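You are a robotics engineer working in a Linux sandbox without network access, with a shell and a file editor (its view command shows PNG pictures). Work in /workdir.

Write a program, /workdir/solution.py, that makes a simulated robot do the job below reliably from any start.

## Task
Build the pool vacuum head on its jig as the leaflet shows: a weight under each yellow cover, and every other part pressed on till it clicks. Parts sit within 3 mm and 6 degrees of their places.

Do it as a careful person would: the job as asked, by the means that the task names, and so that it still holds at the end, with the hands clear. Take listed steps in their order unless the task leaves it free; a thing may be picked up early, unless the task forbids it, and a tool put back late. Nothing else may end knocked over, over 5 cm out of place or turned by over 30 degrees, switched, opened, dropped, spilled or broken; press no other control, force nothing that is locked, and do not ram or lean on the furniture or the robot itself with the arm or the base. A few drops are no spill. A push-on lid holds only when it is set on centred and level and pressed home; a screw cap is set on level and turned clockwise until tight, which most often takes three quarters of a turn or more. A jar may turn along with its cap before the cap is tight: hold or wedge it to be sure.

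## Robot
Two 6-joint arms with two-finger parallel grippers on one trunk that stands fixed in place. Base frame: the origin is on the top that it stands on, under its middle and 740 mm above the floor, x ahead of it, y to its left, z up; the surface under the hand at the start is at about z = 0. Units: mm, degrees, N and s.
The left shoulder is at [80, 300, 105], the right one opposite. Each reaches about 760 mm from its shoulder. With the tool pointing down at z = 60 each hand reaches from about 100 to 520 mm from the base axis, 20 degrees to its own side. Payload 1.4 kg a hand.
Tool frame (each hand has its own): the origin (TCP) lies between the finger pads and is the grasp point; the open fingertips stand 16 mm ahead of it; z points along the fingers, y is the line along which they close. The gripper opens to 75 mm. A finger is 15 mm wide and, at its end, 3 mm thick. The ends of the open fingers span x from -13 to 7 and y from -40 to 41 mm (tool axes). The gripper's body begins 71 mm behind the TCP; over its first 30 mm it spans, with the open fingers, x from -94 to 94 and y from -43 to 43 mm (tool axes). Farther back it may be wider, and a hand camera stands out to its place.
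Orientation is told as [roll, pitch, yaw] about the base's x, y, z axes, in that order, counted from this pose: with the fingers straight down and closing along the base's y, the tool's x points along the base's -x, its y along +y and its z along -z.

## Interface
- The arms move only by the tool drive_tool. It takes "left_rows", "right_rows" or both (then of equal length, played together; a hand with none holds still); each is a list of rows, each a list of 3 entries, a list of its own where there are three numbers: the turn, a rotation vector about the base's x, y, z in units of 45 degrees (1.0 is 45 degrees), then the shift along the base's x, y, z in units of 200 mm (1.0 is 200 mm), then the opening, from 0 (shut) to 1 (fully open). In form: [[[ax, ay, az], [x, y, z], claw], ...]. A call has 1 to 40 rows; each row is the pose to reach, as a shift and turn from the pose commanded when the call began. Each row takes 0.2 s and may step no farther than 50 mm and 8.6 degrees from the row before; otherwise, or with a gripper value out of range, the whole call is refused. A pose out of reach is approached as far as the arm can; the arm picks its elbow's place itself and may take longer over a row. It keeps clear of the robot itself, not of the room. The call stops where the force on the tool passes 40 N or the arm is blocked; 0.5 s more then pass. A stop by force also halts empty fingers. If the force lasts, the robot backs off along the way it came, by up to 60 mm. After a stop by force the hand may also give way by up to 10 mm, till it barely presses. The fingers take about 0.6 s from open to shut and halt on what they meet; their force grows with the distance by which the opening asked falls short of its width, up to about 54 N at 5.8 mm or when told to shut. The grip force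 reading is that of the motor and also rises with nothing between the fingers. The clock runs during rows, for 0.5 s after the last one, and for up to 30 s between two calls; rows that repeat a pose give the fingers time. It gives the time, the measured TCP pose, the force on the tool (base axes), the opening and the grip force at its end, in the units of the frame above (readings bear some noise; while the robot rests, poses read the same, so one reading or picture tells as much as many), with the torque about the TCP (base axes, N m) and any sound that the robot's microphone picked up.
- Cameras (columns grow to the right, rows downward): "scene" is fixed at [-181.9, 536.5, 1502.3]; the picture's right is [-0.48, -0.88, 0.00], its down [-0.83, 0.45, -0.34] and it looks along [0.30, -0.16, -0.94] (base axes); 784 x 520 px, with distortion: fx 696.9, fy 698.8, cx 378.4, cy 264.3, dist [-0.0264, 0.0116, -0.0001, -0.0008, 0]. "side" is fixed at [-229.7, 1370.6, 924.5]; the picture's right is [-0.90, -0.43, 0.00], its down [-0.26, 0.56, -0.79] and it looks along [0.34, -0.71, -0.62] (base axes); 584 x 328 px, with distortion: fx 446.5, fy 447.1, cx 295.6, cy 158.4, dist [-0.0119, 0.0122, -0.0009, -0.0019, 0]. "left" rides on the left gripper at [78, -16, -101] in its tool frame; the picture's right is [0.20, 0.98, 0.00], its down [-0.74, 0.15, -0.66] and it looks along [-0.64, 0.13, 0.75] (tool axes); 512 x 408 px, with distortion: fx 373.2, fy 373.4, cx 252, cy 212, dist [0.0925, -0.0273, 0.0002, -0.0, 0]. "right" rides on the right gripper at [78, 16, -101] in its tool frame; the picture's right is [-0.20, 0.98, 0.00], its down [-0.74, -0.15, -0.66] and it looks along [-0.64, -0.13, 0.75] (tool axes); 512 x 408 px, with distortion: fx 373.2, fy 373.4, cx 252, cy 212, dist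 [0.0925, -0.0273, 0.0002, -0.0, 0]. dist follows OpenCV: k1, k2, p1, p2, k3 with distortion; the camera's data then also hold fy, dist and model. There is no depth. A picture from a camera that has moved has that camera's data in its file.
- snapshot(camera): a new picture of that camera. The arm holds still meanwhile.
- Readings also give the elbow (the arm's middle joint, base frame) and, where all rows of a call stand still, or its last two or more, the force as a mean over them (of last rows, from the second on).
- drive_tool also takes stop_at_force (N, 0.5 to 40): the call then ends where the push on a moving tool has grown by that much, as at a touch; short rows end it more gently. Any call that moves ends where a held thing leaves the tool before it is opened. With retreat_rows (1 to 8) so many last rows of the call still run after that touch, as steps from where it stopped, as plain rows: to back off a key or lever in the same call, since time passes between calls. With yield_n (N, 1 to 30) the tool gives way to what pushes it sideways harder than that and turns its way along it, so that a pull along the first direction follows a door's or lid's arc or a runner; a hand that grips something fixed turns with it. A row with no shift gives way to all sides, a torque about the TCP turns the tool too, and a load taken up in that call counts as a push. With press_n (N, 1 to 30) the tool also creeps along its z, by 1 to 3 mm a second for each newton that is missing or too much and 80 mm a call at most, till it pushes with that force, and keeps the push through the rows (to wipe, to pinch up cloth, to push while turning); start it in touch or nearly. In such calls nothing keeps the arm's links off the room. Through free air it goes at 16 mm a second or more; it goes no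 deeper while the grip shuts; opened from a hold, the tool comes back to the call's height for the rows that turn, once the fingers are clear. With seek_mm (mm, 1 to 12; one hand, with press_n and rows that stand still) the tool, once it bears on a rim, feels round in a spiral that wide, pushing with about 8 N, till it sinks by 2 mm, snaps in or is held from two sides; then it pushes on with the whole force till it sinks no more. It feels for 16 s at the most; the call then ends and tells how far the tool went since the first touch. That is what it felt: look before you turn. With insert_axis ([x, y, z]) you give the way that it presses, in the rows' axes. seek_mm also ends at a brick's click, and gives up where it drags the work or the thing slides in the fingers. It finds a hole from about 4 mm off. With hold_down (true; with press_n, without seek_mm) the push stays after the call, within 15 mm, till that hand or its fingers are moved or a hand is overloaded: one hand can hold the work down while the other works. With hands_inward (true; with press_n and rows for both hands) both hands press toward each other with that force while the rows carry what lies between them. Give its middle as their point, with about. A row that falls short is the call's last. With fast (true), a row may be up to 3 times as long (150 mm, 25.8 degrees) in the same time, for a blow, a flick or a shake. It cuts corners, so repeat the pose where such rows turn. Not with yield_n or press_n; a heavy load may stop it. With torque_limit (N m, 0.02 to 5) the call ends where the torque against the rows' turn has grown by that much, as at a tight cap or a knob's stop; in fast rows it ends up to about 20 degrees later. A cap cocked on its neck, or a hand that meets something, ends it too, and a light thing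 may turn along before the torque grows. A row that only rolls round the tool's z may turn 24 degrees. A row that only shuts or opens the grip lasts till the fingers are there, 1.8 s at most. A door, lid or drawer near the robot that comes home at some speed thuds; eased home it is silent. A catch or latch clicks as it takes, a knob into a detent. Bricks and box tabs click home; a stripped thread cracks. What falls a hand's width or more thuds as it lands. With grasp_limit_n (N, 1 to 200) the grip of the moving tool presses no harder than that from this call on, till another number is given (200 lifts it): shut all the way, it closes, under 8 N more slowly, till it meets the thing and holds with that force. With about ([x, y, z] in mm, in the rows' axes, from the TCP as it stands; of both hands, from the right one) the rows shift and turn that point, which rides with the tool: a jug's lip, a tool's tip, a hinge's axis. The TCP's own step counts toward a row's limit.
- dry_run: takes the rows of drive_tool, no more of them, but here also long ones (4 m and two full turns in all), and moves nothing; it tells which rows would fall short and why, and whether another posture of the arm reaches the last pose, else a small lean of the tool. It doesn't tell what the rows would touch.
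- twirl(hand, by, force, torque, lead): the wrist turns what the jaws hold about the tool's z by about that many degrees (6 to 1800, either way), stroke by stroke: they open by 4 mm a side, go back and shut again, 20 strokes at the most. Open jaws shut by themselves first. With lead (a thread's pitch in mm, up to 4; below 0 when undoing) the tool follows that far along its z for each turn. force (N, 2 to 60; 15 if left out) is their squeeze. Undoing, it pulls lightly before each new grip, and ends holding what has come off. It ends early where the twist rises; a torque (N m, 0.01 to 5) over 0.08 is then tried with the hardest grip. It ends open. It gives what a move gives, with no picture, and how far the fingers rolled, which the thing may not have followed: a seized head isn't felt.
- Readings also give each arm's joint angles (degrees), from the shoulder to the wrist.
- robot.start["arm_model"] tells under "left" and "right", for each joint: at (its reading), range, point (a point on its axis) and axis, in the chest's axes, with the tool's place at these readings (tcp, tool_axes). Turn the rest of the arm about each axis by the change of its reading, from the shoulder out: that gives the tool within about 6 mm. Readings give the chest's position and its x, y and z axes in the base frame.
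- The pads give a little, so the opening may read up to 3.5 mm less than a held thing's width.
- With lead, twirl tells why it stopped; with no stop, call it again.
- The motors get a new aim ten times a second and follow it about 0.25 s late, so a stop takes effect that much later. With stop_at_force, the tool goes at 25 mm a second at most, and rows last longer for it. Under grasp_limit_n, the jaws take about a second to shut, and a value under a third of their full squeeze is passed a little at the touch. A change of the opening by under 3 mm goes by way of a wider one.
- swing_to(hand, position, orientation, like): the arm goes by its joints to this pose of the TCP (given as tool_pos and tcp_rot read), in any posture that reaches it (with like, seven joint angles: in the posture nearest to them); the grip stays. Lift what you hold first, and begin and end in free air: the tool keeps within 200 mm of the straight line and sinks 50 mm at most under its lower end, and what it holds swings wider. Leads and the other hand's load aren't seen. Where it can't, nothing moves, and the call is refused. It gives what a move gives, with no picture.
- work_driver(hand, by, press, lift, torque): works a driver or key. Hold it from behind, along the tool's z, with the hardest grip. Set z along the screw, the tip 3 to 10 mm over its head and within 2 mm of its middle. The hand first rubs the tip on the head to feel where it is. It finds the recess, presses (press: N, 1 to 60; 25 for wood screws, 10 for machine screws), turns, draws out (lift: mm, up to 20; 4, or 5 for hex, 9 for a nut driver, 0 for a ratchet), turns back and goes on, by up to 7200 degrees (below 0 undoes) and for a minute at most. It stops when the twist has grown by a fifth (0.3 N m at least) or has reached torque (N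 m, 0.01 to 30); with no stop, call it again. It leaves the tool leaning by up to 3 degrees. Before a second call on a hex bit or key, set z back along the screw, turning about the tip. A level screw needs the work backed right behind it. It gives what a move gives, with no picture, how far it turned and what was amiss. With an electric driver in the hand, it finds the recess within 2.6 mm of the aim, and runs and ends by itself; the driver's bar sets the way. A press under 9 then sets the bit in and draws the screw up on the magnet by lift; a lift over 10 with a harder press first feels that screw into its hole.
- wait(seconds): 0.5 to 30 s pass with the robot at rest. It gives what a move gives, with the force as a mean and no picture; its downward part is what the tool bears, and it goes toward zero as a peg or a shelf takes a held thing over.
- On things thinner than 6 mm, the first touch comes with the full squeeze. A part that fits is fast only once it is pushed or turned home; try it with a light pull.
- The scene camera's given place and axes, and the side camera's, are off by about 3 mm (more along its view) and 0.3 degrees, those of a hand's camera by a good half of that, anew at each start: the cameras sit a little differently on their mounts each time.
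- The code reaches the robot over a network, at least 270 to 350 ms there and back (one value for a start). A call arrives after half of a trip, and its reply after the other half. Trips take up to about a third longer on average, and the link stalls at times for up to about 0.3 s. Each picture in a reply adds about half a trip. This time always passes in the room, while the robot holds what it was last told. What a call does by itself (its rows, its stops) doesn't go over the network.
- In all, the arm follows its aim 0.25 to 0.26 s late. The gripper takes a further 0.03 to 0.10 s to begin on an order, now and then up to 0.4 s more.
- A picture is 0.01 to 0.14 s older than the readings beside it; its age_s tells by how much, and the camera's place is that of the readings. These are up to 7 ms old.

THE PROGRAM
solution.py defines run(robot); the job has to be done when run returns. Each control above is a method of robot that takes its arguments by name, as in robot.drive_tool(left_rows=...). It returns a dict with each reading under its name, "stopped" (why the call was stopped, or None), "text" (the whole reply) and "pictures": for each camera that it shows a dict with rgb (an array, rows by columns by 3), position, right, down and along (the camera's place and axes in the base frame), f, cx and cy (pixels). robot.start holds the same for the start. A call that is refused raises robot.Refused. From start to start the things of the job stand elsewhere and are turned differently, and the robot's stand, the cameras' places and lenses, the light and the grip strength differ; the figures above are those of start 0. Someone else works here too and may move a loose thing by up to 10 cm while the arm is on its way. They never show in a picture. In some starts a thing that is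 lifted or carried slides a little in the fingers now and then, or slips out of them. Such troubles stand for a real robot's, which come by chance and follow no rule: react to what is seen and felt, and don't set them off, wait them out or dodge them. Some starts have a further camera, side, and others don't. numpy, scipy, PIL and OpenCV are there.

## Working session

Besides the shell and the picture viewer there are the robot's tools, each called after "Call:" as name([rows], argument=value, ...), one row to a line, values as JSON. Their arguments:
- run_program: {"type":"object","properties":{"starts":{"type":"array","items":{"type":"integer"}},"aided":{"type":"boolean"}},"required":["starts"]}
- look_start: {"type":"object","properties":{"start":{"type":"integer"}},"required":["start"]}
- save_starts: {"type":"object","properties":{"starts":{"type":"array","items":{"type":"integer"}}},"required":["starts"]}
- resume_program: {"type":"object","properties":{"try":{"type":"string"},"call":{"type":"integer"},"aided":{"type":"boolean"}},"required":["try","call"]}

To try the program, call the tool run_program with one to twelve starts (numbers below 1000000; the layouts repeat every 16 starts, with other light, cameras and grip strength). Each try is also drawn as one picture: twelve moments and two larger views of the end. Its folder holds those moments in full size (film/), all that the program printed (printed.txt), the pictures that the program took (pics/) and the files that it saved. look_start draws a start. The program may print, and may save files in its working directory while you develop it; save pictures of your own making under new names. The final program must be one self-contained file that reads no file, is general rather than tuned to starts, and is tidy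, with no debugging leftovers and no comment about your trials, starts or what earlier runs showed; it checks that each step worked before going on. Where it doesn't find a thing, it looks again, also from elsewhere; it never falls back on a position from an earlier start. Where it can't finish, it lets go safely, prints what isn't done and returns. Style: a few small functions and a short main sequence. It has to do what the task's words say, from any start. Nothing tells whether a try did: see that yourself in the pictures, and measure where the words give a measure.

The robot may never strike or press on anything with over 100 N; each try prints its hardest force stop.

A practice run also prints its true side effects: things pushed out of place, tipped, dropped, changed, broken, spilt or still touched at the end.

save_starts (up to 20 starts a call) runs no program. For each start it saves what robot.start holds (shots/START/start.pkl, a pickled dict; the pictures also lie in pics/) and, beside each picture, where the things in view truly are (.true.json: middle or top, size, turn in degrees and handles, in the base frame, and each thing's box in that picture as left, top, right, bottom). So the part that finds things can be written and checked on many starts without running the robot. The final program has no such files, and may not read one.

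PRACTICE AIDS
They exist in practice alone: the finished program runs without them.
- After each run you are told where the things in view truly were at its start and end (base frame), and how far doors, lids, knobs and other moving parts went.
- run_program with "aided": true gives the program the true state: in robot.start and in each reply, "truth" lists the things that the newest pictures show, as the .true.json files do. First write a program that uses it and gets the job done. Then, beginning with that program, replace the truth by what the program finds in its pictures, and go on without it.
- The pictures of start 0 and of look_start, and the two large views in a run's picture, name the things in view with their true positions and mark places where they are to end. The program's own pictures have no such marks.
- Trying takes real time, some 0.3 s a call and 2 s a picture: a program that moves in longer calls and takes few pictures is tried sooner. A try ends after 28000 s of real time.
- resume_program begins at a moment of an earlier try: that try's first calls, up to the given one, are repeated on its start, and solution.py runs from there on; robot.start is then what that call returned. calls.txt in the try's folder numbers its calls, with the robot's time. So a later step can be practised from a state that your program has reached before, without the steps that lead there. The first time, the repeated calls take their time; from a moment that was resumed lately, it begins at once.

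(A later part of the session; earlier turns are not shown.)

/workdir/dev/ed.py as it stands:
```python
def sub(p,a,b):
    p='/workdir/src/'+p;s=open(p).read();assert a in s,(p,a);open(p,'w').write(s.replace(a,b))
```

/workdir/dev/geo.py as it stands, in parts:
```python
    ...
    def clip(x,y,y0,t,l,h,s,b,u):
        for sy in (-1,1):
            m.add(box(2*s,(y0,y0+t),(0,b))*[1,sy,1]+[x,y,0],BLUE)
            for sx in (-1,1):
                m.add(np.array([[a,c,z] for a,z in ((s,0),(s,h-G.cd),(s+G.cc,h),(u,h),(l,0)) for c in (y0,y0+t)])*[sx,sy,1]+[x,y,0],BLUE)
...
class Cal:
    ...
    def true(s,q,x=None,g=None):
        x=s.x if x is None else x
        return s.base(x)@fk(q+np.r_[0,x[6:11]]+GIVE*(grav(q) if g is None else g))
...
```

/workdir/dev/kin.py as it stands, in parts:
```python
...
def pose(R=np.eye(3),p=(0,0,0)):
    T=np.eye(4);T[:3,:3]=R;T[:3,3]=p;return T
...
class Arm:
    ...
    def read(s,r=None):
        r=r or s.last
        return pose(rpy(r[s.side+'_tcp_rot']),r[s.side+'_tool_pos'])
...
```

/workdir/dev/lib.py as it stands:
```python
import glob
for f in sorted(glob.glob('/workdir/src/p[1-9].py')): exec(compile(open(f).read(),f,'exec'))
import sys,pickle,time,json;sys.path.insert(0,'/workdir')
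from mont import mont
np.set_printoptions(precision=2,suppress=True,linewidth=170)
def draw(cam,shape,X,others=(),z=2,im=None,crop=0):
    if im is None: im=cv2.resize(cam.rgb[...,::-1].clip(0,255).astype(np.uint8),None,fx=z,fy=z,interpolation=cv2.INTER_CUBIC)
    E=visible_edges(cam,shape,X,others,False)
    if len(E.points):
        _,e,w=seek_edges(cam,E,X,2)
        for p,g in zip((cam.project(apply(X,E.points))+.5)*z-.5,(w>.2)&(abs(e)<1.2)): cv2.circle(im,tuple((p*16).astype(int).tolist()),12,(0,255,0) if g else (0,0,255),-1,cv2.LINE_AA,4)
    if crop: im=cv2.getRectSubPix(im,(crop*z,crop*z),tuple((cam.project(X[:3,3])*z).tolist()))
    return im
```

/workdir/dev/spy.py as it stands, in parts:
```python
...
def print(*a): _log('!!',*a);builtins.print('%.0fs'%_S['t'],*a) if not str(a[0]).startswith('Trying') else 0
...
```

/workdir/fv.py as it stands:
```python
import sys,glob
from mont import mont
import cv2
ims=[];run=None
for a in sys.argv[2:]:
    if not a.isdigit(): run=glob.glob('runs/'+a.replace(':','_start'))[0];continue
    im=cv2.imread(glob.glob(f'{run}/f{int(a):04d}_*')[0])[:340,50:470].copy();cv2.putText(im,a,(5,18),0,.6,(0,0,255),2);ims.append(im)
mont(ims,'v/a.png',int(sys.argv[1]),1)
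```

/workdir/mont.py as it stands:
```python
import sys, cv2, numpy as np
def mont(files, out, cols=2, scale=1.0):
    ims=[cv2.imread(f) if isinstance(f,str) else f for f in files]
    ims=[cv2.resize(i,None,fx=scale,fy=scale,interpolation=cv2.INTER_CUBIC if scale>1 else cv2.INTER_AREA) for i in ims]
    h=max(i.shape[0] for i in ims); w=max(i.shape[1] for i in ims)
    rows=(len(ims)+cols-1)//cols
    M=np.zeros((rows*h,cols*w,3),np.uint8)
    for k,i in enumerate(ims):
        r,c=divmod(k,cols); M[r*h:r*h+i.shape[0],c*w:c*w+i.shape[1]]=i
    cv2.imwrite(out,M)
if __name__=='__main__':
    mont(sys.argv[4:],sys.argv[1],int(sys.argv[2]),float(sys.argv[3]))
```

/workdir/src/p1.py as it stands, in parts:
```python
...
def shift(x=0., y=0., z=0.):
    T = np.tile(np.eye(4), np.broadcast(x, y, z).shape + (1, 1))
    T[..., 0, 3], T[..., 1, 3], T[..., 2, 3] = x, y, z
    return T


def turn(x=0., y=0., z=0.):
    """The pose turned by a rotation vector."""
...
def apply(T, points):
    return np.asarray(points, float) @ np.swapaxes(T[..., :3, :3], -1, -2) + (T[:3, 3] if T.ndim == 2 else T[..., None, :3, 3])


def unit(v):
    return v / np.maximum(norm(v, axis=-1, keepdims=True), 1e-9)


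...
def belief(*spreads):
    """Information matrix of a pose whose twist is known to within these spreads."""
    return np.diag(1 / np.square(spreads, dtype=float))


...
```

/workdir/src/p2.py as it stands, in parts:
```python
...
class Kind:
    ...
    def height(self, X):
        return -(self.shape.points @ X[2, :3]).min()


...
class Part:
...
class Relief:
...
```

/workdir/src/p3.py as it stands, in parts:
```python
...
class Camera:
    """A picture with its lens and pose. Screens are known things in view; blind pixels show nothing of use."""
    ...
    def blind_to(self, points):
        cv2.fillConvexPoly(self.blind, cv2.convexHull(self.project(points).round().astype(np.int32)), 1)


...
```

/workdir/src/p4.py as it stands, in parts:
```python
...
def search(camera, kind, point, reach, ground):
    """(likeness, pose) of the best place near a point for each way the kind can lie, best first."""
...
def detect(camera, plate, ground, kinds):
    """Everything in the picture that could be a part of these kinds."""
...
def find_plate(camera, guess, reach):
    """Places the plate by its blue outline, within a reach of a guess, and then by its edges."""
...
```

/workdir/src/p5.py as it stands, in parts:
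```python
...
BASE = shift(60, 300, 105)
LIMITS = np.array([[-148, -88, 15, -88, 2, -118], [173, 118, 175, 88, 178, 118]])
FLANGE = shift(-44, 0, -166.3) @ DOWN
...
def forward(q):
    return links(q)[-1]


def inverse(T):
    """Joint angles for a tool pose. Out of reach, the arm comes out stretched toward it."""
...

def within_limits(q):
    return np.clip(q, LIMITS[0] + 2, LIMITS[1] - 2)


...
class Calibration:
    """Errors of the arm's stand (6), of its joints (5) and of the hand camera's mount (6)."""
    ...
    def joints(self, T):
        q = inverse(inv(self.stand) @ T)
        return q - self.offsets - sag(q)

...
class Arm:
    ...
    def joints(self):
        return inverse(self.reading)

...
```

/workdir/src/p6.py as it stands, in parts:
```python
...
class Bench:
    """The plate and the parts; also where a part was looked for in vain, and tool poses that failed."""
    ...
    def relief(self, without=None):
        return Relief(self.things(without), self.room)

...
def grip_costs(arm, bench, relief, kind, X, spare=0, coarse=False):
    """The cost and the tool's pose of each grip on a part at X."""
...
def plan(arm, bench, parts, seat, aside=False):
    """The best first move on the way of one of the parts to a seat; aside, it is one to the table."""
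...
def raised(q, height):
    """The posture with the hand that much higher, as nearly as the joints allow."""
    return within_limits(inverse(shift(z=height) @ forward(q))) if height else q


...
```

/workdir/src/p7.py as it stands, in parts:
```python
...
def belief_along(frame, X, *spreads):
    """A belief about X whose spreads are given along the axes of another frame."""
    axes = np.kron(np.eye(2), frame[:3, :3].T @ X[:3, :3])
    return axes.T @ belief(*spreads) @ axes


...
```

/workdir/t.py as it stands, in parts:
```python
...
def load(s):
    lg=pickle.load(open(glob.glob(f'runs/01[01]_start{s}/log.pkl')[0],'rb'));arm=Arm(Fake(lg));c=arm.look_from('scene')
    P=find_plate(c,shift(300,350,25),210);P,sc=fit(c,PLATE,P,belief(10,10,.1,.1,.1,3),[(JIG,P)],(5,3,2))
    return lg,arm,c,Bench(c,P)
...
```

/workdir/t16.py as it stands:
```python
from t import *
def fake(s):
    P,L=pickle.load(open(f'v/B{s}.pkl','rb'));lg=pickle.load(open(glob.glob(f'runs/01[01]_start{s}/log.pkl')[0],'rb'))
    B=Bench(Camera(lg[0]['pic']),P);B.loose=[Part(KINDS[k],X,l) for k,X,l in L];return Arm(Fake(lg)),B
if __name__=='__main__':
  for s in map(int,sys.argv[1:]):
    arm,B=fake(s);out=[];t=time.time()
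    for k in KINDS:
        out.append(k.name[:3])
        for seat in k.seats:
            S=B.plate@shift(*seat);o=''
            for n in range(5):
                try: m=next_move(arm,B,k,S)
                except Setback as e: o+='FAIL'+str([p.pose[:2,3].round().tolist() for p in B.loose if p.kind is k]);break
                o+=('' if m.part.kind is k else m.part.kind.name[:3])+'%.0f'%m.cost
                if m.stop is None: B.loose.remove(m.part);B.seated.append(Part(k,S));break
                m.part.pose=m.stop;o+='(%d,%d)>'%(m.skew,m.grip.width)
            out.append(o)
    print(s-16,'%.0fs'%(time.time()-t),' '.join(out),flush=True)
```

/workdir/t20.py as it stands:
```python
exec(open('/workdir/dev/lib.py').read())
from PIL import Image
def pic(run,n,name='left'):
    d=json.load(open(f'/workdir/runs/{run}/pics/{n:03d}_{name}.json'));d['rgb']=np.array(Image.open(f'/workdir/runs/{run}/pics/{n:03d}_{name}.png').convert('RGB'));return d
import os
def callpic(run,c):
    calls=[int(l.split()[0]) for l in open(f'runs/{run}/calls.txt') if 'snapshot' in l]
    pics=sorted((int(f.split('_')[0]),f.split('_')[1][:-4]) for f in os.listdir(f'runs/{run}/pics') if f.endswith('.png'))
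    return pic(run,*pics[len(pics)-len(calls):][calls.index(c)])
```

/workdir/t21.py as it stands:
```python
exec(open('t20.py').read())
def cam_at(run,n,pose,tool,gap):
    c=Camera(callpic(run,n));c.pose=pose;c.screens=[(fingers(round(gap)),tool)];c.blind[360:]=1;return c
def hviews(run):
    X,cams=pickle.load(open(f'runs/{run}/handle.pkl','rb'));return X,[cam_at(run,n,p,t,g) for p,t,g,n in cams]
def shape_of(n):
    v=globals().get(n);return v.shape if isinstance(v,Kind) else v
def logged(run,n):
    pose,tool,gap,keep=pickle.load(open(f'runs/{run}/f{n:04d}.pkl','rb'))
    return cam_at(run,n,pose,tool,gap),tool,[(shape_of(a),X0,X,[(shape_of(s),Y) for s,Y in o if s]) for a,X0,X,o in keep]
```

View /workdir/runs/015_start41/film.png

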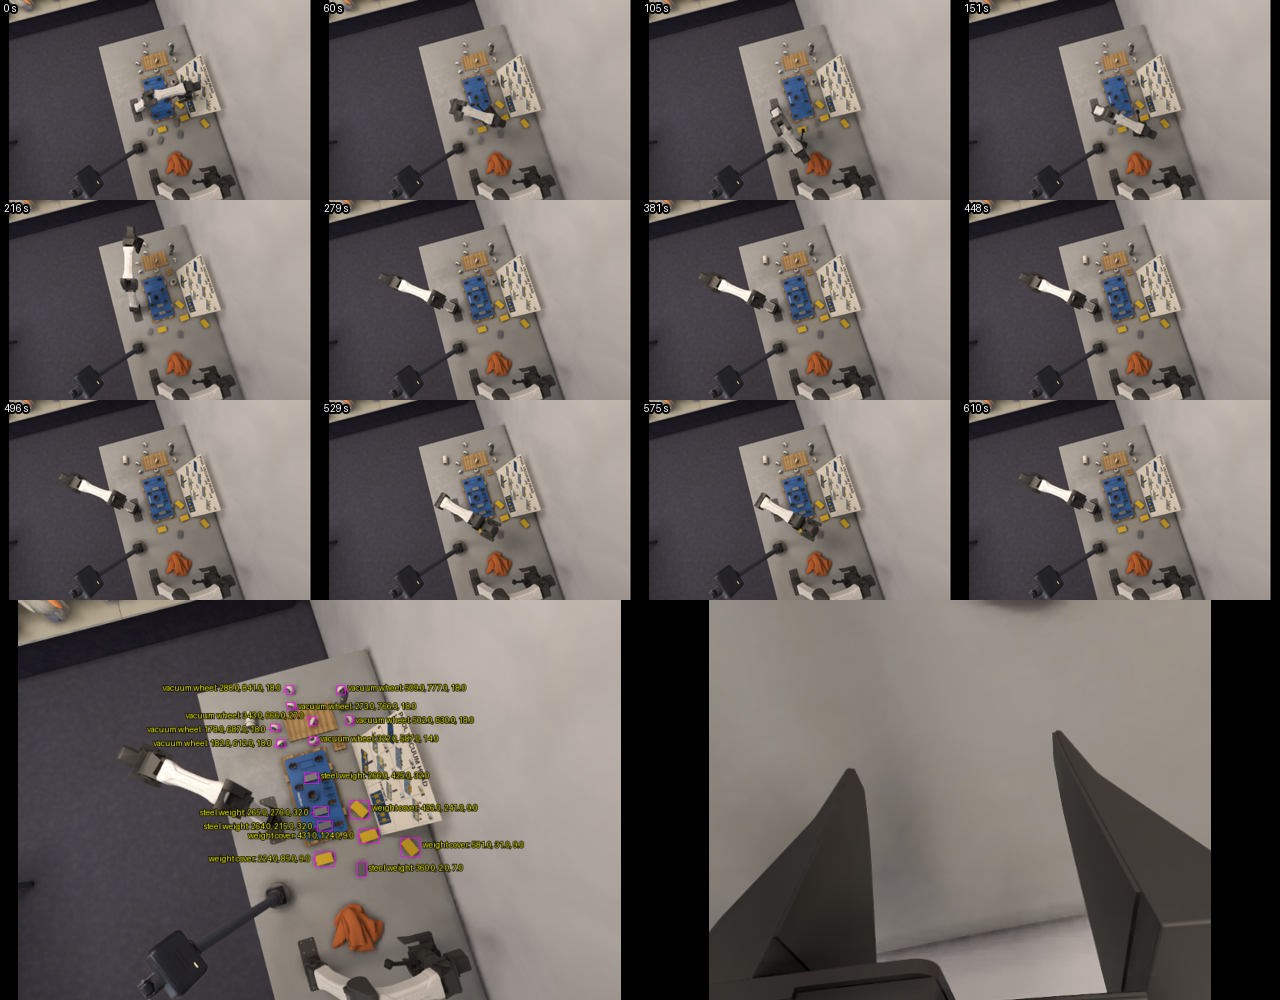

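```bash
cd /workdir; cat t.py | head -30; cat > t25.py <<'E'
exec(open('t21.py').read().split("if __name__")[0])
for s in range(16,32):
    P,L=pickle.load(open(f'v/B{s}.pkl','rb'))
    r=sorted([(round(norm(X[:2,3]-[60,300])),KINDS[k].name[:3]) for k,X,l in L])[::-1][:4]
    print(s-16,r,'lowest likeness',sorted([(round(l,2),KINDS[k].name[:3]) for k,X,l in L])[:3])
ims=[]
for run,n in (('015_start41',3),('015_start41',150)):
    calls=[int(l.split()[0]) for l in open(f'runs/{run}/calls.txt') if 'snapshot' in l]
    n=min(c for c in calls if c>=n);p=callpic(run,n);c=Camera(p);print(n,p['rgb'].shape)
    if p['rgb'].shape[1]<700: continue
    plate=find_plate(c,shift(300,350,25),210);plate,sc=fit(c,PLATE,plate,belief(10,10,.1,.1,.1,3),[(JIG,plate)],(5,3,2));B=Bench(c,plate)
    c.blind_to(apply(B.leaflet[1], np.r_[LEAFLET.points, box((0, 180), 424, (0,))]));c.blind_to(box((-300, -55), (-300, 1000), (0,)))
    for q in sorted(detect(c,plate,B.ground,[WEIGHT,CUFF]),key=lambda q:-q.likeness)[:16]: print('  ',q.kind.name,q.pose[:3,3].round(),round(q.likeness,2))
    for k,pt in((WEIGHT,[365,2,7]),(CUFF,[95,745,20])): print([(round(s,2),X[:3,3].round()) for s,X in search(c,k,np.array(pt,float),30,B.ground)[:2]])
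    ims.append(cv2.resize(c.rgb[60:400,250:520,::-1].clip(0,255).astype(np.uint8),None,fx=2.4,fy=2.4,interpolation=cv2.INTER_CUBIC))
mont(ims,'v/a.png',2,1)
E
python t25.py
```

```text
exec(open('/workdir/dev/lib.py').read())
class Fake:
    def __init__(s,lg):
        s.lg=lg;T=lg[0]['read'];r=Rotation.from_matrix(T[:3,:3]@DOWN[:3,:3]).as_euler('xyz',degrees=True)
        s.start={'left_tool_pos':T[:3,3],'left_tcp_rot':r,'left_finger_gap':75}
    def snapshot(s,camera): return {'pictures':{camera:s.lg[camera=='side']['pic']}}
def load(s):
    lg=pickle.load(open(glob.glob(f'runs/01[01]_start{s}/log.pkl')[0],'rb'));arm=Arm(Fake(lg));c=arm.look_from('scene')
    P=find_plate(c,shift(300,350,25),210);P,sc=fit(c,PLATE,P,belief(10,10,.1,.1,.1,3),[(JIG,P)],(5,3,2))
    return lg,arm,c,Bench(c,P)
def report(F,truth,kinds=KINDS):
    for k in kinds:
        o=[];seen=[]
        for p in sorted(F,key=lambda p:-p.likeness):
            sc=p.likeness
            if p.kind is k and all(apart(p.pose,q)>25 for q in seen) and len(o)<len(k.seats)+2:
                seen.append(p.pose);T=[x for x in truth if k.name in x['name'].split()[1] and norm(np.subtract(x['centre'],p.pose[:3,3]))<22]
                if T:
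                    a=(np.degrees(np.arctan2(p.pose[1,1],p.pose[0,1]))-T[0]['yaw']+90)%180-90;ly=(T[0]['centre'][2]==14)!=(abs(p.pose[2,1])>.5)
                    o.append('%.2f'%sc+('(a%d)'%a if abs(a)>15 else '')+('(rest)' if ly else ''))
                else: o.append('[%.2f %d %d %d]'%(sc,*p.pose[:3,3]))
        print('   ',k.name[:4],' '.join(o))
if __name__=='__main__':
  for s in map(int,sys.argv[1:]):
    lg,arm,c,B=load(s);c.blind_to(apply(B.plate,LEAFLET.points))
    F=list(detect(c,B.plate,B.ground,[WEIGHT,HANDLE]));print(s,len(F));report(F,lg[0]['truth'],[WEIGHT,HANDLE])
0 [(624, 'han'), (591, 'whe'), (577, 'whe'), (574, 'cov')] lowest likeness [(np.float32(0.57), 'whe'), (np.float32(0.62), 'hos'), (np.float32(0.63), 'whe')]
1 [(704, 'whe'), (683, 'whe'), (676, 'whe'), (637, 'wei')] lowest likeness [(np.float32(0.54), 'whe'), (np.float32(0.56), 'han'), (np.float32(0.57), 'whe')]
2 [(664, 'whe'), (604, 'whe'), (600, 'wei'), (582, 'whe')] lowest likeness [(np.float32(0.59), 'han'), (np.float32(0.6), 'whe'), (np.float32(0.61), 'whe')]
3 [(658, 'whe'), (589, 'han'), (558, 'whe'), (531, 'whe')] lowest likeness [(np.float32(0.59), 'whe'), (np.float32(0.63), 'han'), (np.float32(0.64), 'whe')]
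4 [(630, 'whe'), (604, 'whe'), (584, 'whe'), (563, 'cov')] lowest likeness [(np.float32(0.58), 'han'), (np.float32(0.67), 'hos'), (np.float32(0.68), 'whe')]
5 [(672, 'whe'), (650, 'han'), (621, 'wei'), (611, 'cov')] lowest likeness [(np.float32(0.6), 'whe'), (np.float32(0.62), 'whe'), (np.float32(0.65), 'whe')]
6 [(699, 'whe'), (631, 'whe'), (621, 'han'), (582, 'wei')] lowest likeness [(np.float32(0.54), 'whe'), (np.float32(0.54), 'whe'), (np.float32(0.58), 'whe')]
7 [(599, 'whe'), (571, 'whe'), (554, 'cov'), (507, 'whe')] lowest likeness [(np.float32(0.43), 'han'), (np.float32(0.55), 'whe'), (np.float32(0.55), 'whe')]
8 [(617, 'whe'), (606, 'whe'), (595, 'whe'), (561, 'whe')] lowest likeness [(np.float32(0.46), 'han'), (np.float32(0.59), 'whe'), (np.float32(0.6), 'whe')]
9 [(650, 'whe'), (585, 'whe'), (580, 'cov'), (579, 'han')] lowest likeness [(np.float32(0.59), 'whe'), (np.float32(0.63), 'whe'), (np.float32(0.66), 'whe')]
10 [(626, 'whe'), (604, 'whe'), (579, 'cov'), (542, 'whe')] lowest likeness [(np.float32(0.46), 'han'), (np.float32(0.55), 'whe'), (np.float32(0.58), 'hos')]
11 [(614, 'whe'), (593, 'whe'), (584, 'wei'), (581, 'whe')] lowest likeness [(np.float32(0.57), 'han'), (np.float32(0.61), 'hos'), (np.float32(0.65), 'whe')]
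12 [(664, 'whe'), (641, 'whe'), (576, 'whe'), (548, 'cov')] lowest likeness [(np.float32(0.55), 'han'), (np.float32(0.55), 'hos'), (np.float32(0.59), 'whe')]
13 [(622, 'whe'), (609, 'han'), (541, 'whe'), (536, 'cov')] lowest likeness [(np.float32(0.52), 'whe'), (np.float32(0.59), 'whe'), (np.float32(0.62), 'whe')]
14 [(635, 'hos'), (617, 'cov'), (587, 'whe'), (546, 'whe')] lowest likeness [(np.float32(0.53), 'whe'), (np.float32(0.55), 'whe'), (np.float32(0.56), 'whe')]
15 [(686, 'whe'), (600, 'cov'), (599, 'whe'), (576, 'whe')] lowest likeness [(np.float32(0.65), 'han'), (np.float32(0.65), 'whe'), (np.float32(0.65), 'whe')]
3 (520, 784, 3)
   weight [363.   3.   7.] 0.76
   weight [191.   1.   7.] 0.72
   weight [133.  92.   7.] 0.7
   weight [  62. -213.    7.] 0.64
   weight [360. 101.   7.] 0.59
   weight [467. 429.  14.] 0.57
   weight [505. 711.  14.] 0.56
   hose cuff [428. 435.  34.] 0.55
   weight [-37. 462.   7.] 0.54
   weight [ 55. 299.  14.] 0.54
   weight [515. 732.  14.] 0.54
   weight [367. 298.  27.] 0.53
   weight [365. 298.  27.] 0.53
   weight [533. 631.  14.] 0.53
   weight [465. 431.  14.] 0.53
   weight [366. 345.  27.] 0.52
[(np.float32(0.75), array([363.,   2.,   7.])), (np.float32(0.74), array([363.,   2.,   7.]))]
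[(np.float32(0.01), array([ 72., 710.,  34.])), (np.float32(0.0), array([ 62., 771.,  23.]))]
151 (520, 784, 3)
   weight [-44. 424.   7.] 0.68
   weight [363.   2.   7.] 0.68
   weight [  62. -214.    7.] 0.66
   weight [110. 739.  14.] 0.65
   weight [ 72. 368.  14.] 0.6
   weight [323.  44.   7.] 0.58
   weight [-20. 448.   7.] 0.57
   weight [268.  -0.   7.] 0.57
   weight [505. 711.  14.] 0.56
   weight [313. 120.   7.] 0.55
   weight [313. 119.   7.] 0.54
   weight [515. 732.  14.] 0.54
   weight [240. 126.  14.] 0.54
   weight [533. 631.  14.] 0.54
   weight [254.  53.  14.] 0.53
   weight [366. 346.  27.] 0.53
[(np.float32(0.68), array([363.,   2.,   7.])), (np.float32(0.65), array([365.,   2.,   7.]))]
[(np.float32(0.47), array([ 85., 748.,  23.])), (np.float32(0.41), array([ 84., 751.,  23.]))]
```

View /workdir/v/a.png

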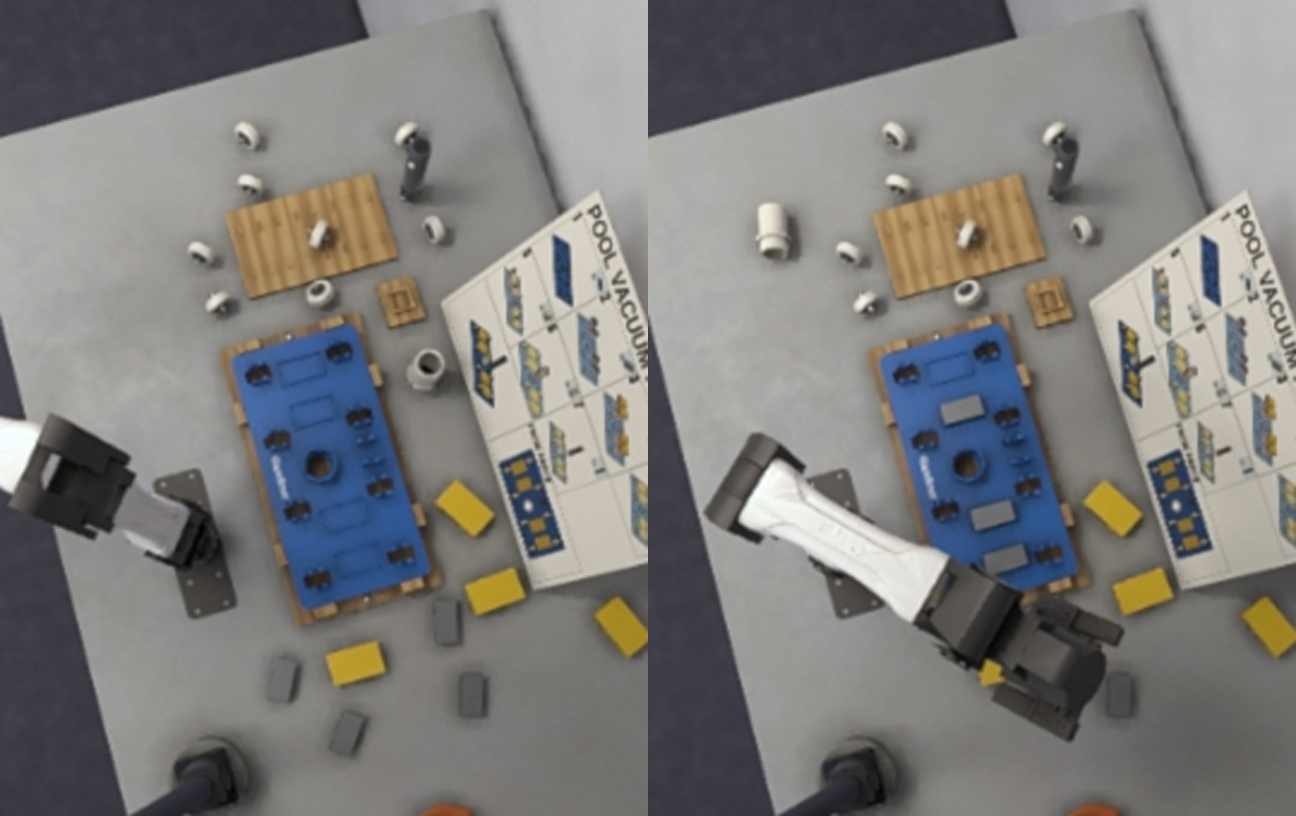

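```bash
cd /workdir; grep -v "^  call" runs/015_start41/out.txt | cut -c1-200 | grep -v "seat (" | sed -n '1,24p'; grep -n "snapshot" runs/015_start41/calls.txt | sed -n '1,60p' | awk '{printf "%s ",$1}'; ls runs/015_start41/pics | grep scene.png | head -20
```

```text
cal 0.70 0.73 0.66 0.70 0.72 0.74 0.71 0.70 [-3.09  6.05  0.09  0.19 -0.65  0.36] [ 0.    0.02 -0.16 -1.2  -1.8   2.77]
  #23 m_han 0.75/12 [ 0.   0.9 -2.2] [-0.7  0.2  7.2]
84s cpu 46 call 23 survey [0, 0, 0, 0, 0] seated 0
 plan weight at [191.   1.   7.] like 0.72 cost 1 w 28 skew 0 q [ 73.  20. 104.  55.  90. -57.] stop None
  #26 m_wei 0.78/4 [-2.5  0.5 -1. ] [-0.8  0.9  2.6]
  #29 m_wei 0.63/1 [0.2 0.9 1. ] [ 0.4 -0.9  0.2]
 picked weight at [188.   3.   7.] like 0.72 cost 1 w 28 skew 0 q [ 73.  20. 105.  55.  89. -55.] stop None gap 27.6
 pressed weight True [-0.8  0.  -0.2] lead [-0.7  0.   0.6] lags -0.4 0.2 -1.0 -0.5 1.0 0.3 0.7 1.3 2.5 W
  #51 check 0.82/1 [ 0.5 -0.   0.5] [0.9 0.6 0.1] 0.70/1 [ 0.  -0.4 -0.4] [-0.2 -0.1  0. ]
141s cpu 50 call 53 survey [0, 0, 0, 0, 0] seated 1
 plan weight at [360. 101.   7.] like 0.59 cost 1 w 28 skew 0 q [ 40.  26.  96.  58.  90. -65.] stop None
  #56 m_wei 0.74/4 [-2.8  2.8 -1.3] [ -1.6  -0.9 179.4]
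  #59 m_wei 0.71/1 [-0.2 -1.8 -1.7] [-1.3  1.9 -0.6]
 picked weight at [357. 102.   4.] like 0.59 cost 2 w 28 skew 0 q [ 40.  25.  98.  56.  91. -65.] stop None gap 27.6
 pressed weight True [-0.1 -0.6  1.3] lead [-0.5 -0.6  0.1] lags 0.2 -0.5 0.1 -0.3 0.5 0.6 1.4 2.6 W
  #80 check 0.90/1 [-0.8 -0.5  0.7] [-1.   2.4  0.1] 0.67/1 [ 0.2  0.4 -0.3] [-0.2 -0.2 -0.2]
192s cpu 53 call 82 survey [0, 0, 0, 0, 0] seated 2
 plan weight at [363.   3.   7.] like 0.76 cost 3 w 28 skew 0 q [ 49.  43.  69.  68.  90. -53.] stop None
  #85 m_wei 0.80/4 [ 4.1 -5.4  4.6] [ -3.5   2.7 171.8]
  #88 m_wei 0.20/1 [-1.7 -1.4 -1.6] [ 1.7 -0.1  1.5]
 picked None gap 51.5
!! Trying again: the weight is not where it was seen.
219s cpu 57 call 92 survey [0, 0, 0, 0, 0] seated 2
 plan weight at [133.  92.   7.] like 0.70 cost 5 w 28 skew 0 q [ 70. -10. 137.  44.  79. -48.] stop None
3:3 5:5 7:7 9:9 11:11 13:13 15:15 17:17 19:19 21:21 23:23 26:26 29:29 36:36 38:38 51:51 53:53 56:56 59:59 66:66 68:68 80:80 82:82 85:85 88:88 92:92 95:95 98:98 106:106 109:109 123:123 125:125 127:127 130:130 140:140 143:143 145:145 148:148 151:151 155:155 158:158 162:162 165:165 169:169 172:172 176:176 179:179 183:183 186:186 190:190 193:193 197:197 200:200 204:204 207:207 211:211 214:214 218:218 221:221 225:225 000_scene.png
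004_scene.png
029_scene.png
069_scene.png
102_scene.png
114_scene.png
151_scene.png
167_scene.png
170_scene.png
175_scene.png
178_scene.png
182_scene.png
185_scene.png
189_scene.png
192_scene.png
196_scene.png
199_scene.png
203_scene.png
206_scene.png
210_scene.png
```

```bash
cd /workdir; python fv.py 3 015:41 85 88 59; cat > t26.py <<'E'
exec(open('t21.py').read().split("if __name__")[0])
G=Relief([])
for n in (85,88):
    c,tool,[(sh,X0,X,o)]=logged('015_start41',n);print(n,inverse(tool).round(),X0[:3,3],X[:3,3])
    gs=[X0]+[x for _,x in search(c,WEIGHT,X[:3,3],30,G)[:3]]
    for g in gs:
        Y,s=fit(c,sh,g,belief_along(ORIGIN,g,10,10,4,5,5,10),o,(12,8,5,3,2));print('  ',g[:3,3],'%.2f'%s,Y[:3,3],Y[:3,2])
E
python t26.py; grep -n "call 8[3-9]" runs/015_start41/out.txt; sed -n 82,90p runs/015_start41/calls.txt
```

```text
85 [ 49.  43.  60.  78.  90. -53.] [362.53   2.86   7.  ] [366.63  -2.51  11.62]
   [362.53   2.86   7.  ] 0.66 [367.     0.79  14.14] [0.03 0.11 0.99]
   [368.33  -5.1    7.  ] 0.80 [366.62  -2.52  11.62] [-0.04  0.04  1.  ]
   [366.64  -3.25   7.  ] 0.79 [366.6   -2.51  11.65] [-0.04  0.04  1.  ]
   [365.    -3.28   7.  ] 0.78 [366.62  -2.42  11.74] [-0.04  0.03  1.  ]
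88 [ 50.  39.  70.  68.  90. -60.] [366.63  -2.51  11.62] [364.88  -3.88   9.98]
   [366.63  -2.51  11.62] 0.51 [362.39   8.31  16.28] [-0.05 -0.1   0.99]
   [359.37   4.27   7.  ] 0.69 [359.98   1.9    5.53] [-0.  0.  1.]
   [362.52   3.94   7.  ] 0.69 [359.98   1.89   5.53] [-0.  0.  1.]
   [358.04   6.24   7.  ] 0.69 [359.97   1.89   5.53] [0. 0. 1.]
82 192.9 s snapshot
83 199.4 s drive_tool
84 203.8 s drive_tool
85 204.1 s snapshot
86 206.3 s drive_tool
87 207.7 s drive_tool
88 208.0 s snapshot
89 210.0 s drive_tool
90 215.8 s drive_tool
```

View /workdir/v/a.png

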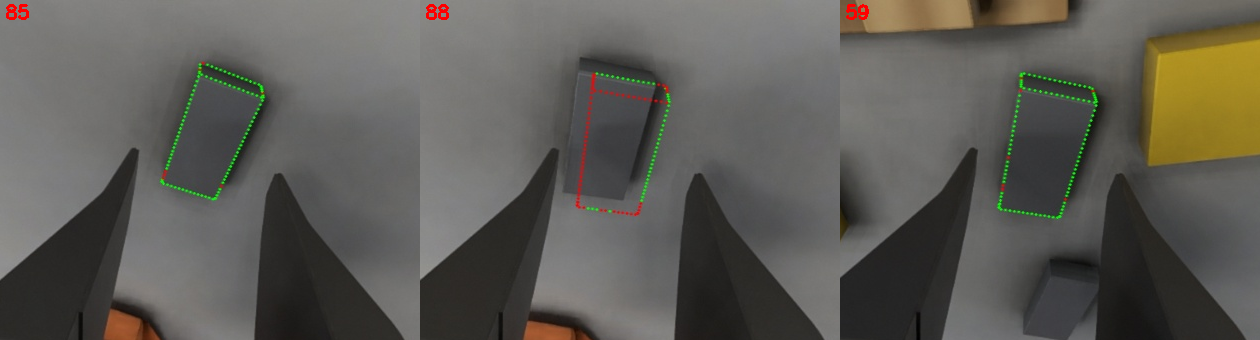

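```bash
cd /workdir; cat > t27.py <<'E'
exec(open('t21.py').read().split("if __name__")[0])
G=Relief([]);rows=[]
for run in sorted(glob.glob('runs/01[35]_start*')):
    run=run[5:];F=sorted(glob.glob(f'runs/{run}/f*_m_*.jpg'));prev=None
    for f in F:
        n=int(f.split('/')[-1][1:5])
        try: pose,tool,gap,keep=pickle.load(open(f'runs/{run}/f{n:04d}.pkl','rb'))
        except Exception: continue
        name,X0,X,o=keep[0];p=callpic(run,n);q=inverse(Camera(p).pose@inv(MOUNT))
        if prev and prev[0]==name and n-prev[1]<9 and abs(X0-prev[2]).max()<1e-6 and name!='HANDLE':
            rad=unit(np.r_[X[:2,3]-[60,300],0]);tan=np.cross([0,0,1],rad);d=(prev[2]-X)[:3,3]
            rows.append((run[-2:],prev[1],name[:3],prev[3].round().astype(int),int(prev[3][1:4].sum()-180),(np.array([d@rad,d@tan,d[2]])).round(1),round(prev[2][2,3],1),round(X[2,3],1),prev[4]))
        prev=(name,n,X,q,p.get('age_s'))
D=np.array([r[5] for r in rows]);print(len(rows),D.mean(0),D.std(0),np.median(abs(D),0))
for r in rows:
    if norm(r[5])>2.4 or r[3][3]>72: print(*r)
E
python t27.py
```

```text
Traceback (most recent call last):
  File "/workdir/t27.py", line 6, in <module>
    n=int(f.split('/')[-1][1:5])
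ValueError: invalid literal for int() with base 10: '023_'
```

```bash
cd /workdir; ls runs/013_start32 | head -3; sed -i "s/n=int(f.split('\/')\[-1\]\[1:5\])/n=int(f.split('\/')[-1][1:].split('_')[0])/" t27.py; python t27.py
```

```text
calls.txt
f023_m_han.jpg
f026_m_wei.jpg
90 [-0.08  0.61 -0.07] [1.63 2.78 0.83] [0.55 0.7  0.5 ]
33 110 WEI [ 34  39  66  77  89 -97] 1 [-0.2 -0.8  0.1] 6.4 6.3 0.017
33 143 WEI [ 36  62  31  46 109  24] -40 [-3.1 -3.9  1. ] 6.3 5.3 0.045
33 146 WEI [ 36  60  44  36 109  23] -39 [-6.8 -2.6  2.5] 5.3 2.7 0.027
34 127 WEI [ 37  67  18  67 131  57] -27 [-2.3 -2.   1. ] 14.3 13.3 0.027
34 229 COV [37 47 51 78 90 40] -4 [-1.2 -0.1 -0.9] 7.1 8.0 0.036
34 261 COV [ 46  50  46  80  90 101] -4 [-0.4 -1.4 -0.5] 9.0 9.6 0.049
34 450 WHE [-60  62  23  59  83 -13] -35 [1.5 1.9 1. ] 22.4 21.4 0.047
34 464 WHE [-44  62  22  66  80 -13] -30 [-3.9  2.7  2.2] 26.4 24.1 0.022
34 642 WHE [-42  60  27  62  84 -14] -31 [ 4.3 -0.5  0.7] 20.1 19.4 0.044
34 813 CUF [-23  33  65  77  91   2] -4 [-0.1  0.5 -0.4] 34.6 34.9 0.046
36 358 WHE [-51  31  69  75  83 -50] -5 [-0.3  1.5 -0.6] 27.4 28.0 0.101
36 391 WHE [-36  32  71  77  89 -89] 0 [ 0.2  0.8 -0. ] 17.9 17.9 0.111
36 551 CUF [-10  25  79  76  89 -90] 0 [-0.1  0.3 -0. ] 34.7 34.7 0.108
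37 89 WEI [ 38  58  31  80 119  57] -10 [ 5.   1.5 -0.6] 7.8 8.4 0.042
37 109 WEI [ 18  40  65  58  79 -33] -17 [-2.7  2.5  1.5] 7.6 6.1 0.03
37 145 WEI [ 31  62  35  47 125  29] -36 [ 4.3  8.4 -0.6] 9.3 9.9 0.025
37 151 WEI [ 32  58  49  36 129  30] -36 [ 5.   0.4 -0.4] 9.9 10.3 0.027
37 203 WEI [ -8  32  78  50  87 -13] -20 [ 0.7 -5.6  0.3] 7.1 6.8 0.039
37 276 WEI [-9 36 70 58 90 -9] -15 [ 3.6 14.4 -0.9] 6.7 7.6 0.024
37 289 WEI [-9 37 70 58 90 -9] -15 [ 3.3 17.6 -1. ] 6.8 7.7 0.045
38 241 COV [ 13  39  66  77  89 -54] 2 [-0.5  0.4  0.3] 7.9 7.6 0.033
38 267 COV [ 24  50  46  86  89 106] 1 [0.  1.4 0.1] 9.3 9.2 0.034
38 369 WHE [-72  23  84  75  90 -77] 1 [-0.  -0.5 -0.8] 19.4 20.3 0.018
38 404 WHE [-63  30  73  77  86 -62] 0 [ 1.1 -0.8 -1.1] 18.5 19.7 0.047
38 486 WHE [-38  24  77  69  79 -42] -10 [-2.1  0.7  2.3] 38.1 35.8 0.041
41 56 WEI [ 40  25  87  69  91 -67] 0 [-0.8  1.6  1.7] 5.7 4.0 0.111
41 85 WEI [ 49  44  56  80  91 -56] 0 [0.3 2.2 1.6] 11.6 10.0 0.097
```

```bash
cd /workdir; grep -h "^cal" runs/01[2-5]_*/out.txt | sed 's/^cal[ 0-9.]*//' ; ls shots | tr '\n' ' '; python - <<'E'
import json,pickle,glob,numpy as np
def tr(s):
    T=json.load(open(f'/workdir/shots/{s}/pics/000_scene.true.json'));return T if isinstance(T,list) else T.get('things',T)
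for a in (1,33,2,34,5,37,6,38,9,41):
    try:
        st=pickle.load(open(f'/workdir/shots/{a}/start.pkl','rb'))
        W=sorted([(round(np.hypot(t['centre'][0]-60,t['centre'][1]-300)),t['centre'][:2],t['yaw']) for t in tr(a) if 'wheel' in t['name']])[::-1][:3]
        print(a,W,st['chest position'],st['arm_model']['left'].get('tcp') if isinstance(st['arm_model']['left'],dict) else '')
    except Exception as e: print(a,e)
E
```

```text
[-7.67 -6.35  0.84 -0.05 -0.45 -0.56] [ 0.   -0.11 -0.41 -2.21  1.41 -1.9 ]
[-8.36 -5.24  0.53 -0.17 -0.47 -0.46] [ 0.   -0.22 -0.22 -2.99  2.29  1.68]
[21.1   0.4  -0.83  0.14 -0.61  0.24] [0.   0.15 0.52 2.98 0.07 2.11]
[ 6.94 -4.25 -0.1   0.17 -0.49  0.24] [ 0.   -0.02  0.17  2.68 -0.36 -3.42]
[-2.56  2.75  0.37 -0.04 -0.73  0.05] [ 0.   -0.07 -0.09 -1.66  0.28 -2.11]
[13.12 11.71 -1.06  0.16 -0.92 -0.02] [ 0.    0.25  0.28  3.33 -1.04 -1.33]
[ 7.44  0.08  0.02 -0.09 -0.36 -0.56] [ 0.   -0.2   0.02 -0.28  1.37 -1.49]
[-26.41   0.38   0.85   0.17   0.04   1.12] [ 0.   -0.23 -1.28 -4.45 -2.67  2.18]
[-11.95  -1.48   0.7   -0.1   -0.71  -0.21] [ 0.   -0.09  0.01 -2.36  0.86  0.08]
[-3.09  6.05  0.09  0.19 -0.65  0.36] [ 0.    0.02 -0.16 -1.2  -1.8   2.77]
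0 1 10 11 12 13 14 15 2 3 33 34 37 38 4 41 5 6 7 8 9 1 [(699, [625.0, 711.0], 72.0), (677, [641.0, 647.0], -1.0), (673, [490.0, 818.0], -71.0)] [0.2, -0.1, 105.1] [158.9, 539.3, 26.2]
33 [(699, [625.0, 711.0], 72.0), (677, [641.0, 647.0], -1.0), (673, [490.0, 818.0], -71.0)] [-0.3, -0.0, 105.0] [158.7, 539.4, 26.5]
2 [(661, [486.0, 805.0], -174.0), (599, [383.0, 805.0], -133.0), (579, [504.0, 672.0], -160.0)] [-0.1, -0.0, 105.1] [399.6, 297.8, 8.5]
34 [(661, [486.0, 805.0], -174.0), (599, [383.0, 805.0], -133.0), (579, [504.0, 672.0], -160.0)] [-0.0, -0.0, 105.0] [399.9, 297.9, 8.5]
5 [(677, [486.0, 826.0], -47.0), (592, [554.0, 627.0], 104.0), (589, [368.0, 802.0], -58.0)] [-0.2, -0.1, 105.0] [397.5, 297.7, 27.2]
37 [(677, [486.0, 826.0], -47.0), (592, [554.0, 627.0], 104.0), (589, [368.0, 802.0], -58.0)] [0.1, 0.0, 105.0] [397.5, 297.8, 27.3]
6 [(704, [602.0, 750.0], 148.0), (636, [582.0, 664.0], -48.0), (580, [227.0, 855.0], -169.0)] [0.0, 0.0, 104.9] [397.2, 297.8, 26.5]
38 [(704, [602.0, 750.0], 148.0), (636, [582.0, 664.0], -48.0), (580, [227.0, 855.0], -169.0)] [0.0, -0.2, 105.1] [397.2, 297.8, 26.8]
9 [(655, [509.0, 777.0], 108.0), (587, [288.0, 841.0], 37.0), (552, [502.0, 630.0], 12.0)] [-0.1, 0.1, 104.9] [397.7, 297.7, 26.9]
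41 [(655, [509.0, 777.0], 108.0), (587, [288.0, 841.0], 37.0), (552, [502.0, 630.0], 12.0)] [0.2, 0.1, 105.0] [398.0, 297.8, 26.8]
```

```bash
cd /workdir; python - <<'E'
exec(open('/workdir/dev/ed.py').read())
sub('p5.py',"LIMITS = np.array([[-148, -88, 15, -88, 2, -118]","LIMITS = np.array([[-148, -88, 27, -88, 2, -118]")
sub('p5.py','''def within_limits(q):
    return np.clip(q, LIMITS[0] + 2, LIMITS[1] - 2)
''','''def within_limits(q, elbow=LIMITS[0, 2] + 2):
    """The nearest posture that is allowed. The elbow stays bent: a straight arm sways and misreads forces."""
    q = q + np.multiply.outer(np.maximum(elbow - q[..., 2], 0), [0, -.49, 1, -.51, 0, 0])
    return np.clip(q, LIMITS[0] + 2, LIMITS[1] - 2)
''')
sub('p6.py','''    return within_limits(inverse(shift(z=height) @ forward(q))) if height else q''','''    return within_limits(inverse(shift(z=height) @ forward(q)), np.minimum(q[..., 2], 42)) if height else q''')
E
cat > t28.py <<'E'
from t16 import *
arm,B=fake(22);arm.calibration=Calibration();B.loose=[];rel=Relief([])
def best(X,kind=WHEEL):
    out=[]
    for skew in (0,-13,13,-26,26):
        Y=shift(*X[:3,3])@turn(z=skew)@shift(*-X[:3,3])@X
        c,T=grip_costs(arm,B,rel,kind,Y,abs(skew)/2);g=c.argmin();out.append((c[g]+abs(skew)/3,skew,kind.grips[g].width,arm.calibration.joints(T[g]).round()))
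    return min(out,key=lambda o:o[0])
if __name__=='__main__':
  for rest in (0,1):
   for a in range(0,180 if rest==0 else 360,15 if rest==0 else 45):
    last=None
    for r in range(600,740,4):
        R=turn(z=a-90)@WHEEL.rests[rest][0];o=best(shift(60+r,300,WHEEL.height(R)-1)@R)
        if o[0]<np.inf: last=r,o
        elif last and r>last[0]+8: break
    print(rest,a,last)
E
python t28.py
```

```text
0 0 (720, (np.float64(27.28220384885763), 13, 38, array([-3., 70., 34., 17., 86., 26.])))
0 15 (724, (np.float64(20.535200306050413), 0, 38, array([-2., 72., 30., 19., 88., 27.])))
0 30 (724, (np.float64(20.169016388323016), 0, 38, array([  1.,  71.,  31.,  20., 104.,  37.])))
0 45 (720, (np.float64(27.164738181545), -13, 38, array([  2.,  69.,  35.,  18., 106.,  38.])))
0 60 (716, (np.float64(17.580062003104185), 26, 14, array([-1., 68., 32., 24., 86., -3.])))
0 75 (716, (np.float64(12.903707128732215), 13, 14, array([-0., 68., 32., 23., 88., -1.])))
0 90 (716, (np.float64(8.454600104207318), 0, 14, array([-0., 68., 32., 23., 90.,  0.])))
0 105 (716, (np.float64(12.903707128732215), -13, 14, array([ 0., 68., 32., 23., 92.,  1.])))
0 120 (716, (np.float64(17.580062003104185), -26, 14, array([ 1., 68., 32., 24., 94.,  3.])))
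0 135 (708, (np.float64(27.97042529959886), 26, 38, array([  1.,  70.,  30.,  25.,  87., -27.])))
0 150 (704, (np.float64(15.693511498513457), 0, 38, array([ -1.,  68.,  33.,  25.,  77., -34.])))
0 165 (716, (np.float64(25.704449042584713), 26, 38, array([-1., 70., 31., 21., 89., 19.])))
1 0 (696, (np.float64(18.576024321834467), 26, 38, array([ 0., 69., 33., 25., 95., 14.])))
1 45 (696, (np.float64(18.650999428288003), -26, 38, array([-1., 69., 33., 25., 89.,  9.])))
1 90 (660, (np.float64(26.63622691130879), 13, 38, array([   8.,   68.,   32.,   49.,  109., -112.])))
1 135 (700, (np.float64(22.679099530265656), 26, 38, array([-2., 68., 35., 23., 83.,  9.])))
1 180 (704, (np.float64(16.25788454575185), 0, 38, array([  2.,  70.,  31.,  25., 102.,  23.])))
1 225 (684, (np.float64(21.371081316312456), -26, 38, array([  3.,  68.,  31.,  29., 103.,   3.])))
1 270 (660, (np.float64(26.636226911308633), -13, 38, array([ -8.,  68.,  32.,  49.,  71., 112.])))
1 315 (692, (np.float64(19.412722670531792), 26, 38, array([ -1.,  69.,  30.,  28.,  82., -11.])))
```

```bash
cd /workdir; cat > t29.py <<'E'
from t16 import *
exec(open('t21.py').read().split("if __name__")[0])
c,tool,keep=logged('015_start33',175)
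arm,B=fake(17);(_,X0,X,o)=keep[0];P=o[0][1];print(P[:3,3],X[:3,3],(inv(P)@X).round(2))
kind={k.shape:k for k in KINDS}
B.plate=P;B.fixtures=o[:4];B.ground=Relief(B.fixtures);B.room=Relief([(WALL,P),(ROBOT,ORIGIN)],B.ground)
B.loose=[Part(kind[s],Y) for s,Y in o if s in kind];print([(p.kind.name,p.pose[:3,3].round()) for p in B.loose])
w=Part(WEIGHT,X);B.seated=[p for p in B.loose if p.kind is WEIGHT];B.loose=[p for p in B.loose if p.kind is not WEIGHT]+[w]
rel=B.relief(w)
for name,Y in (('as it lies',X),('seat',P@shift(*WEIGHT.seats[3]))):
    c,T=grip_costs(arm,B,rel,WEIGHT,Y);print(name,np.sort(c)[:8])
print(plan(arm,B,[w],P@shift(*WEIGHT.seats[3])).cost)
E
python t29.py
```

```text
[318.16 355.28  24.99] [322.21 490.38  34.43] [[ -1.    -0.04   0.06   4.13]
 [  0.04  -1.     0.   135.09]
 [  0.06   0.01   1.     9.48]
 [  0.     0.     0.     1.  ]]
[('wheel', array([480., 480.,  19.])), ('wheel', array([215., 613.,  19.])), ('wheel', array([375., 588.,  19.])), ('hose cuff', array([453., 410.,  34.])), ('wheel', array([362., 688.,  28.])), ('weight', array([318., 281.,  32.])), ('weight', array([318., 429.,  32.]))]
as it lies [1.45 1.74 1.87 2.41 3.   3.62 3.71 4.26]
seat [0.98 1.37 1.89 2.26 2.48 3.1  3.74 3.93]
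2.720044970965161
```

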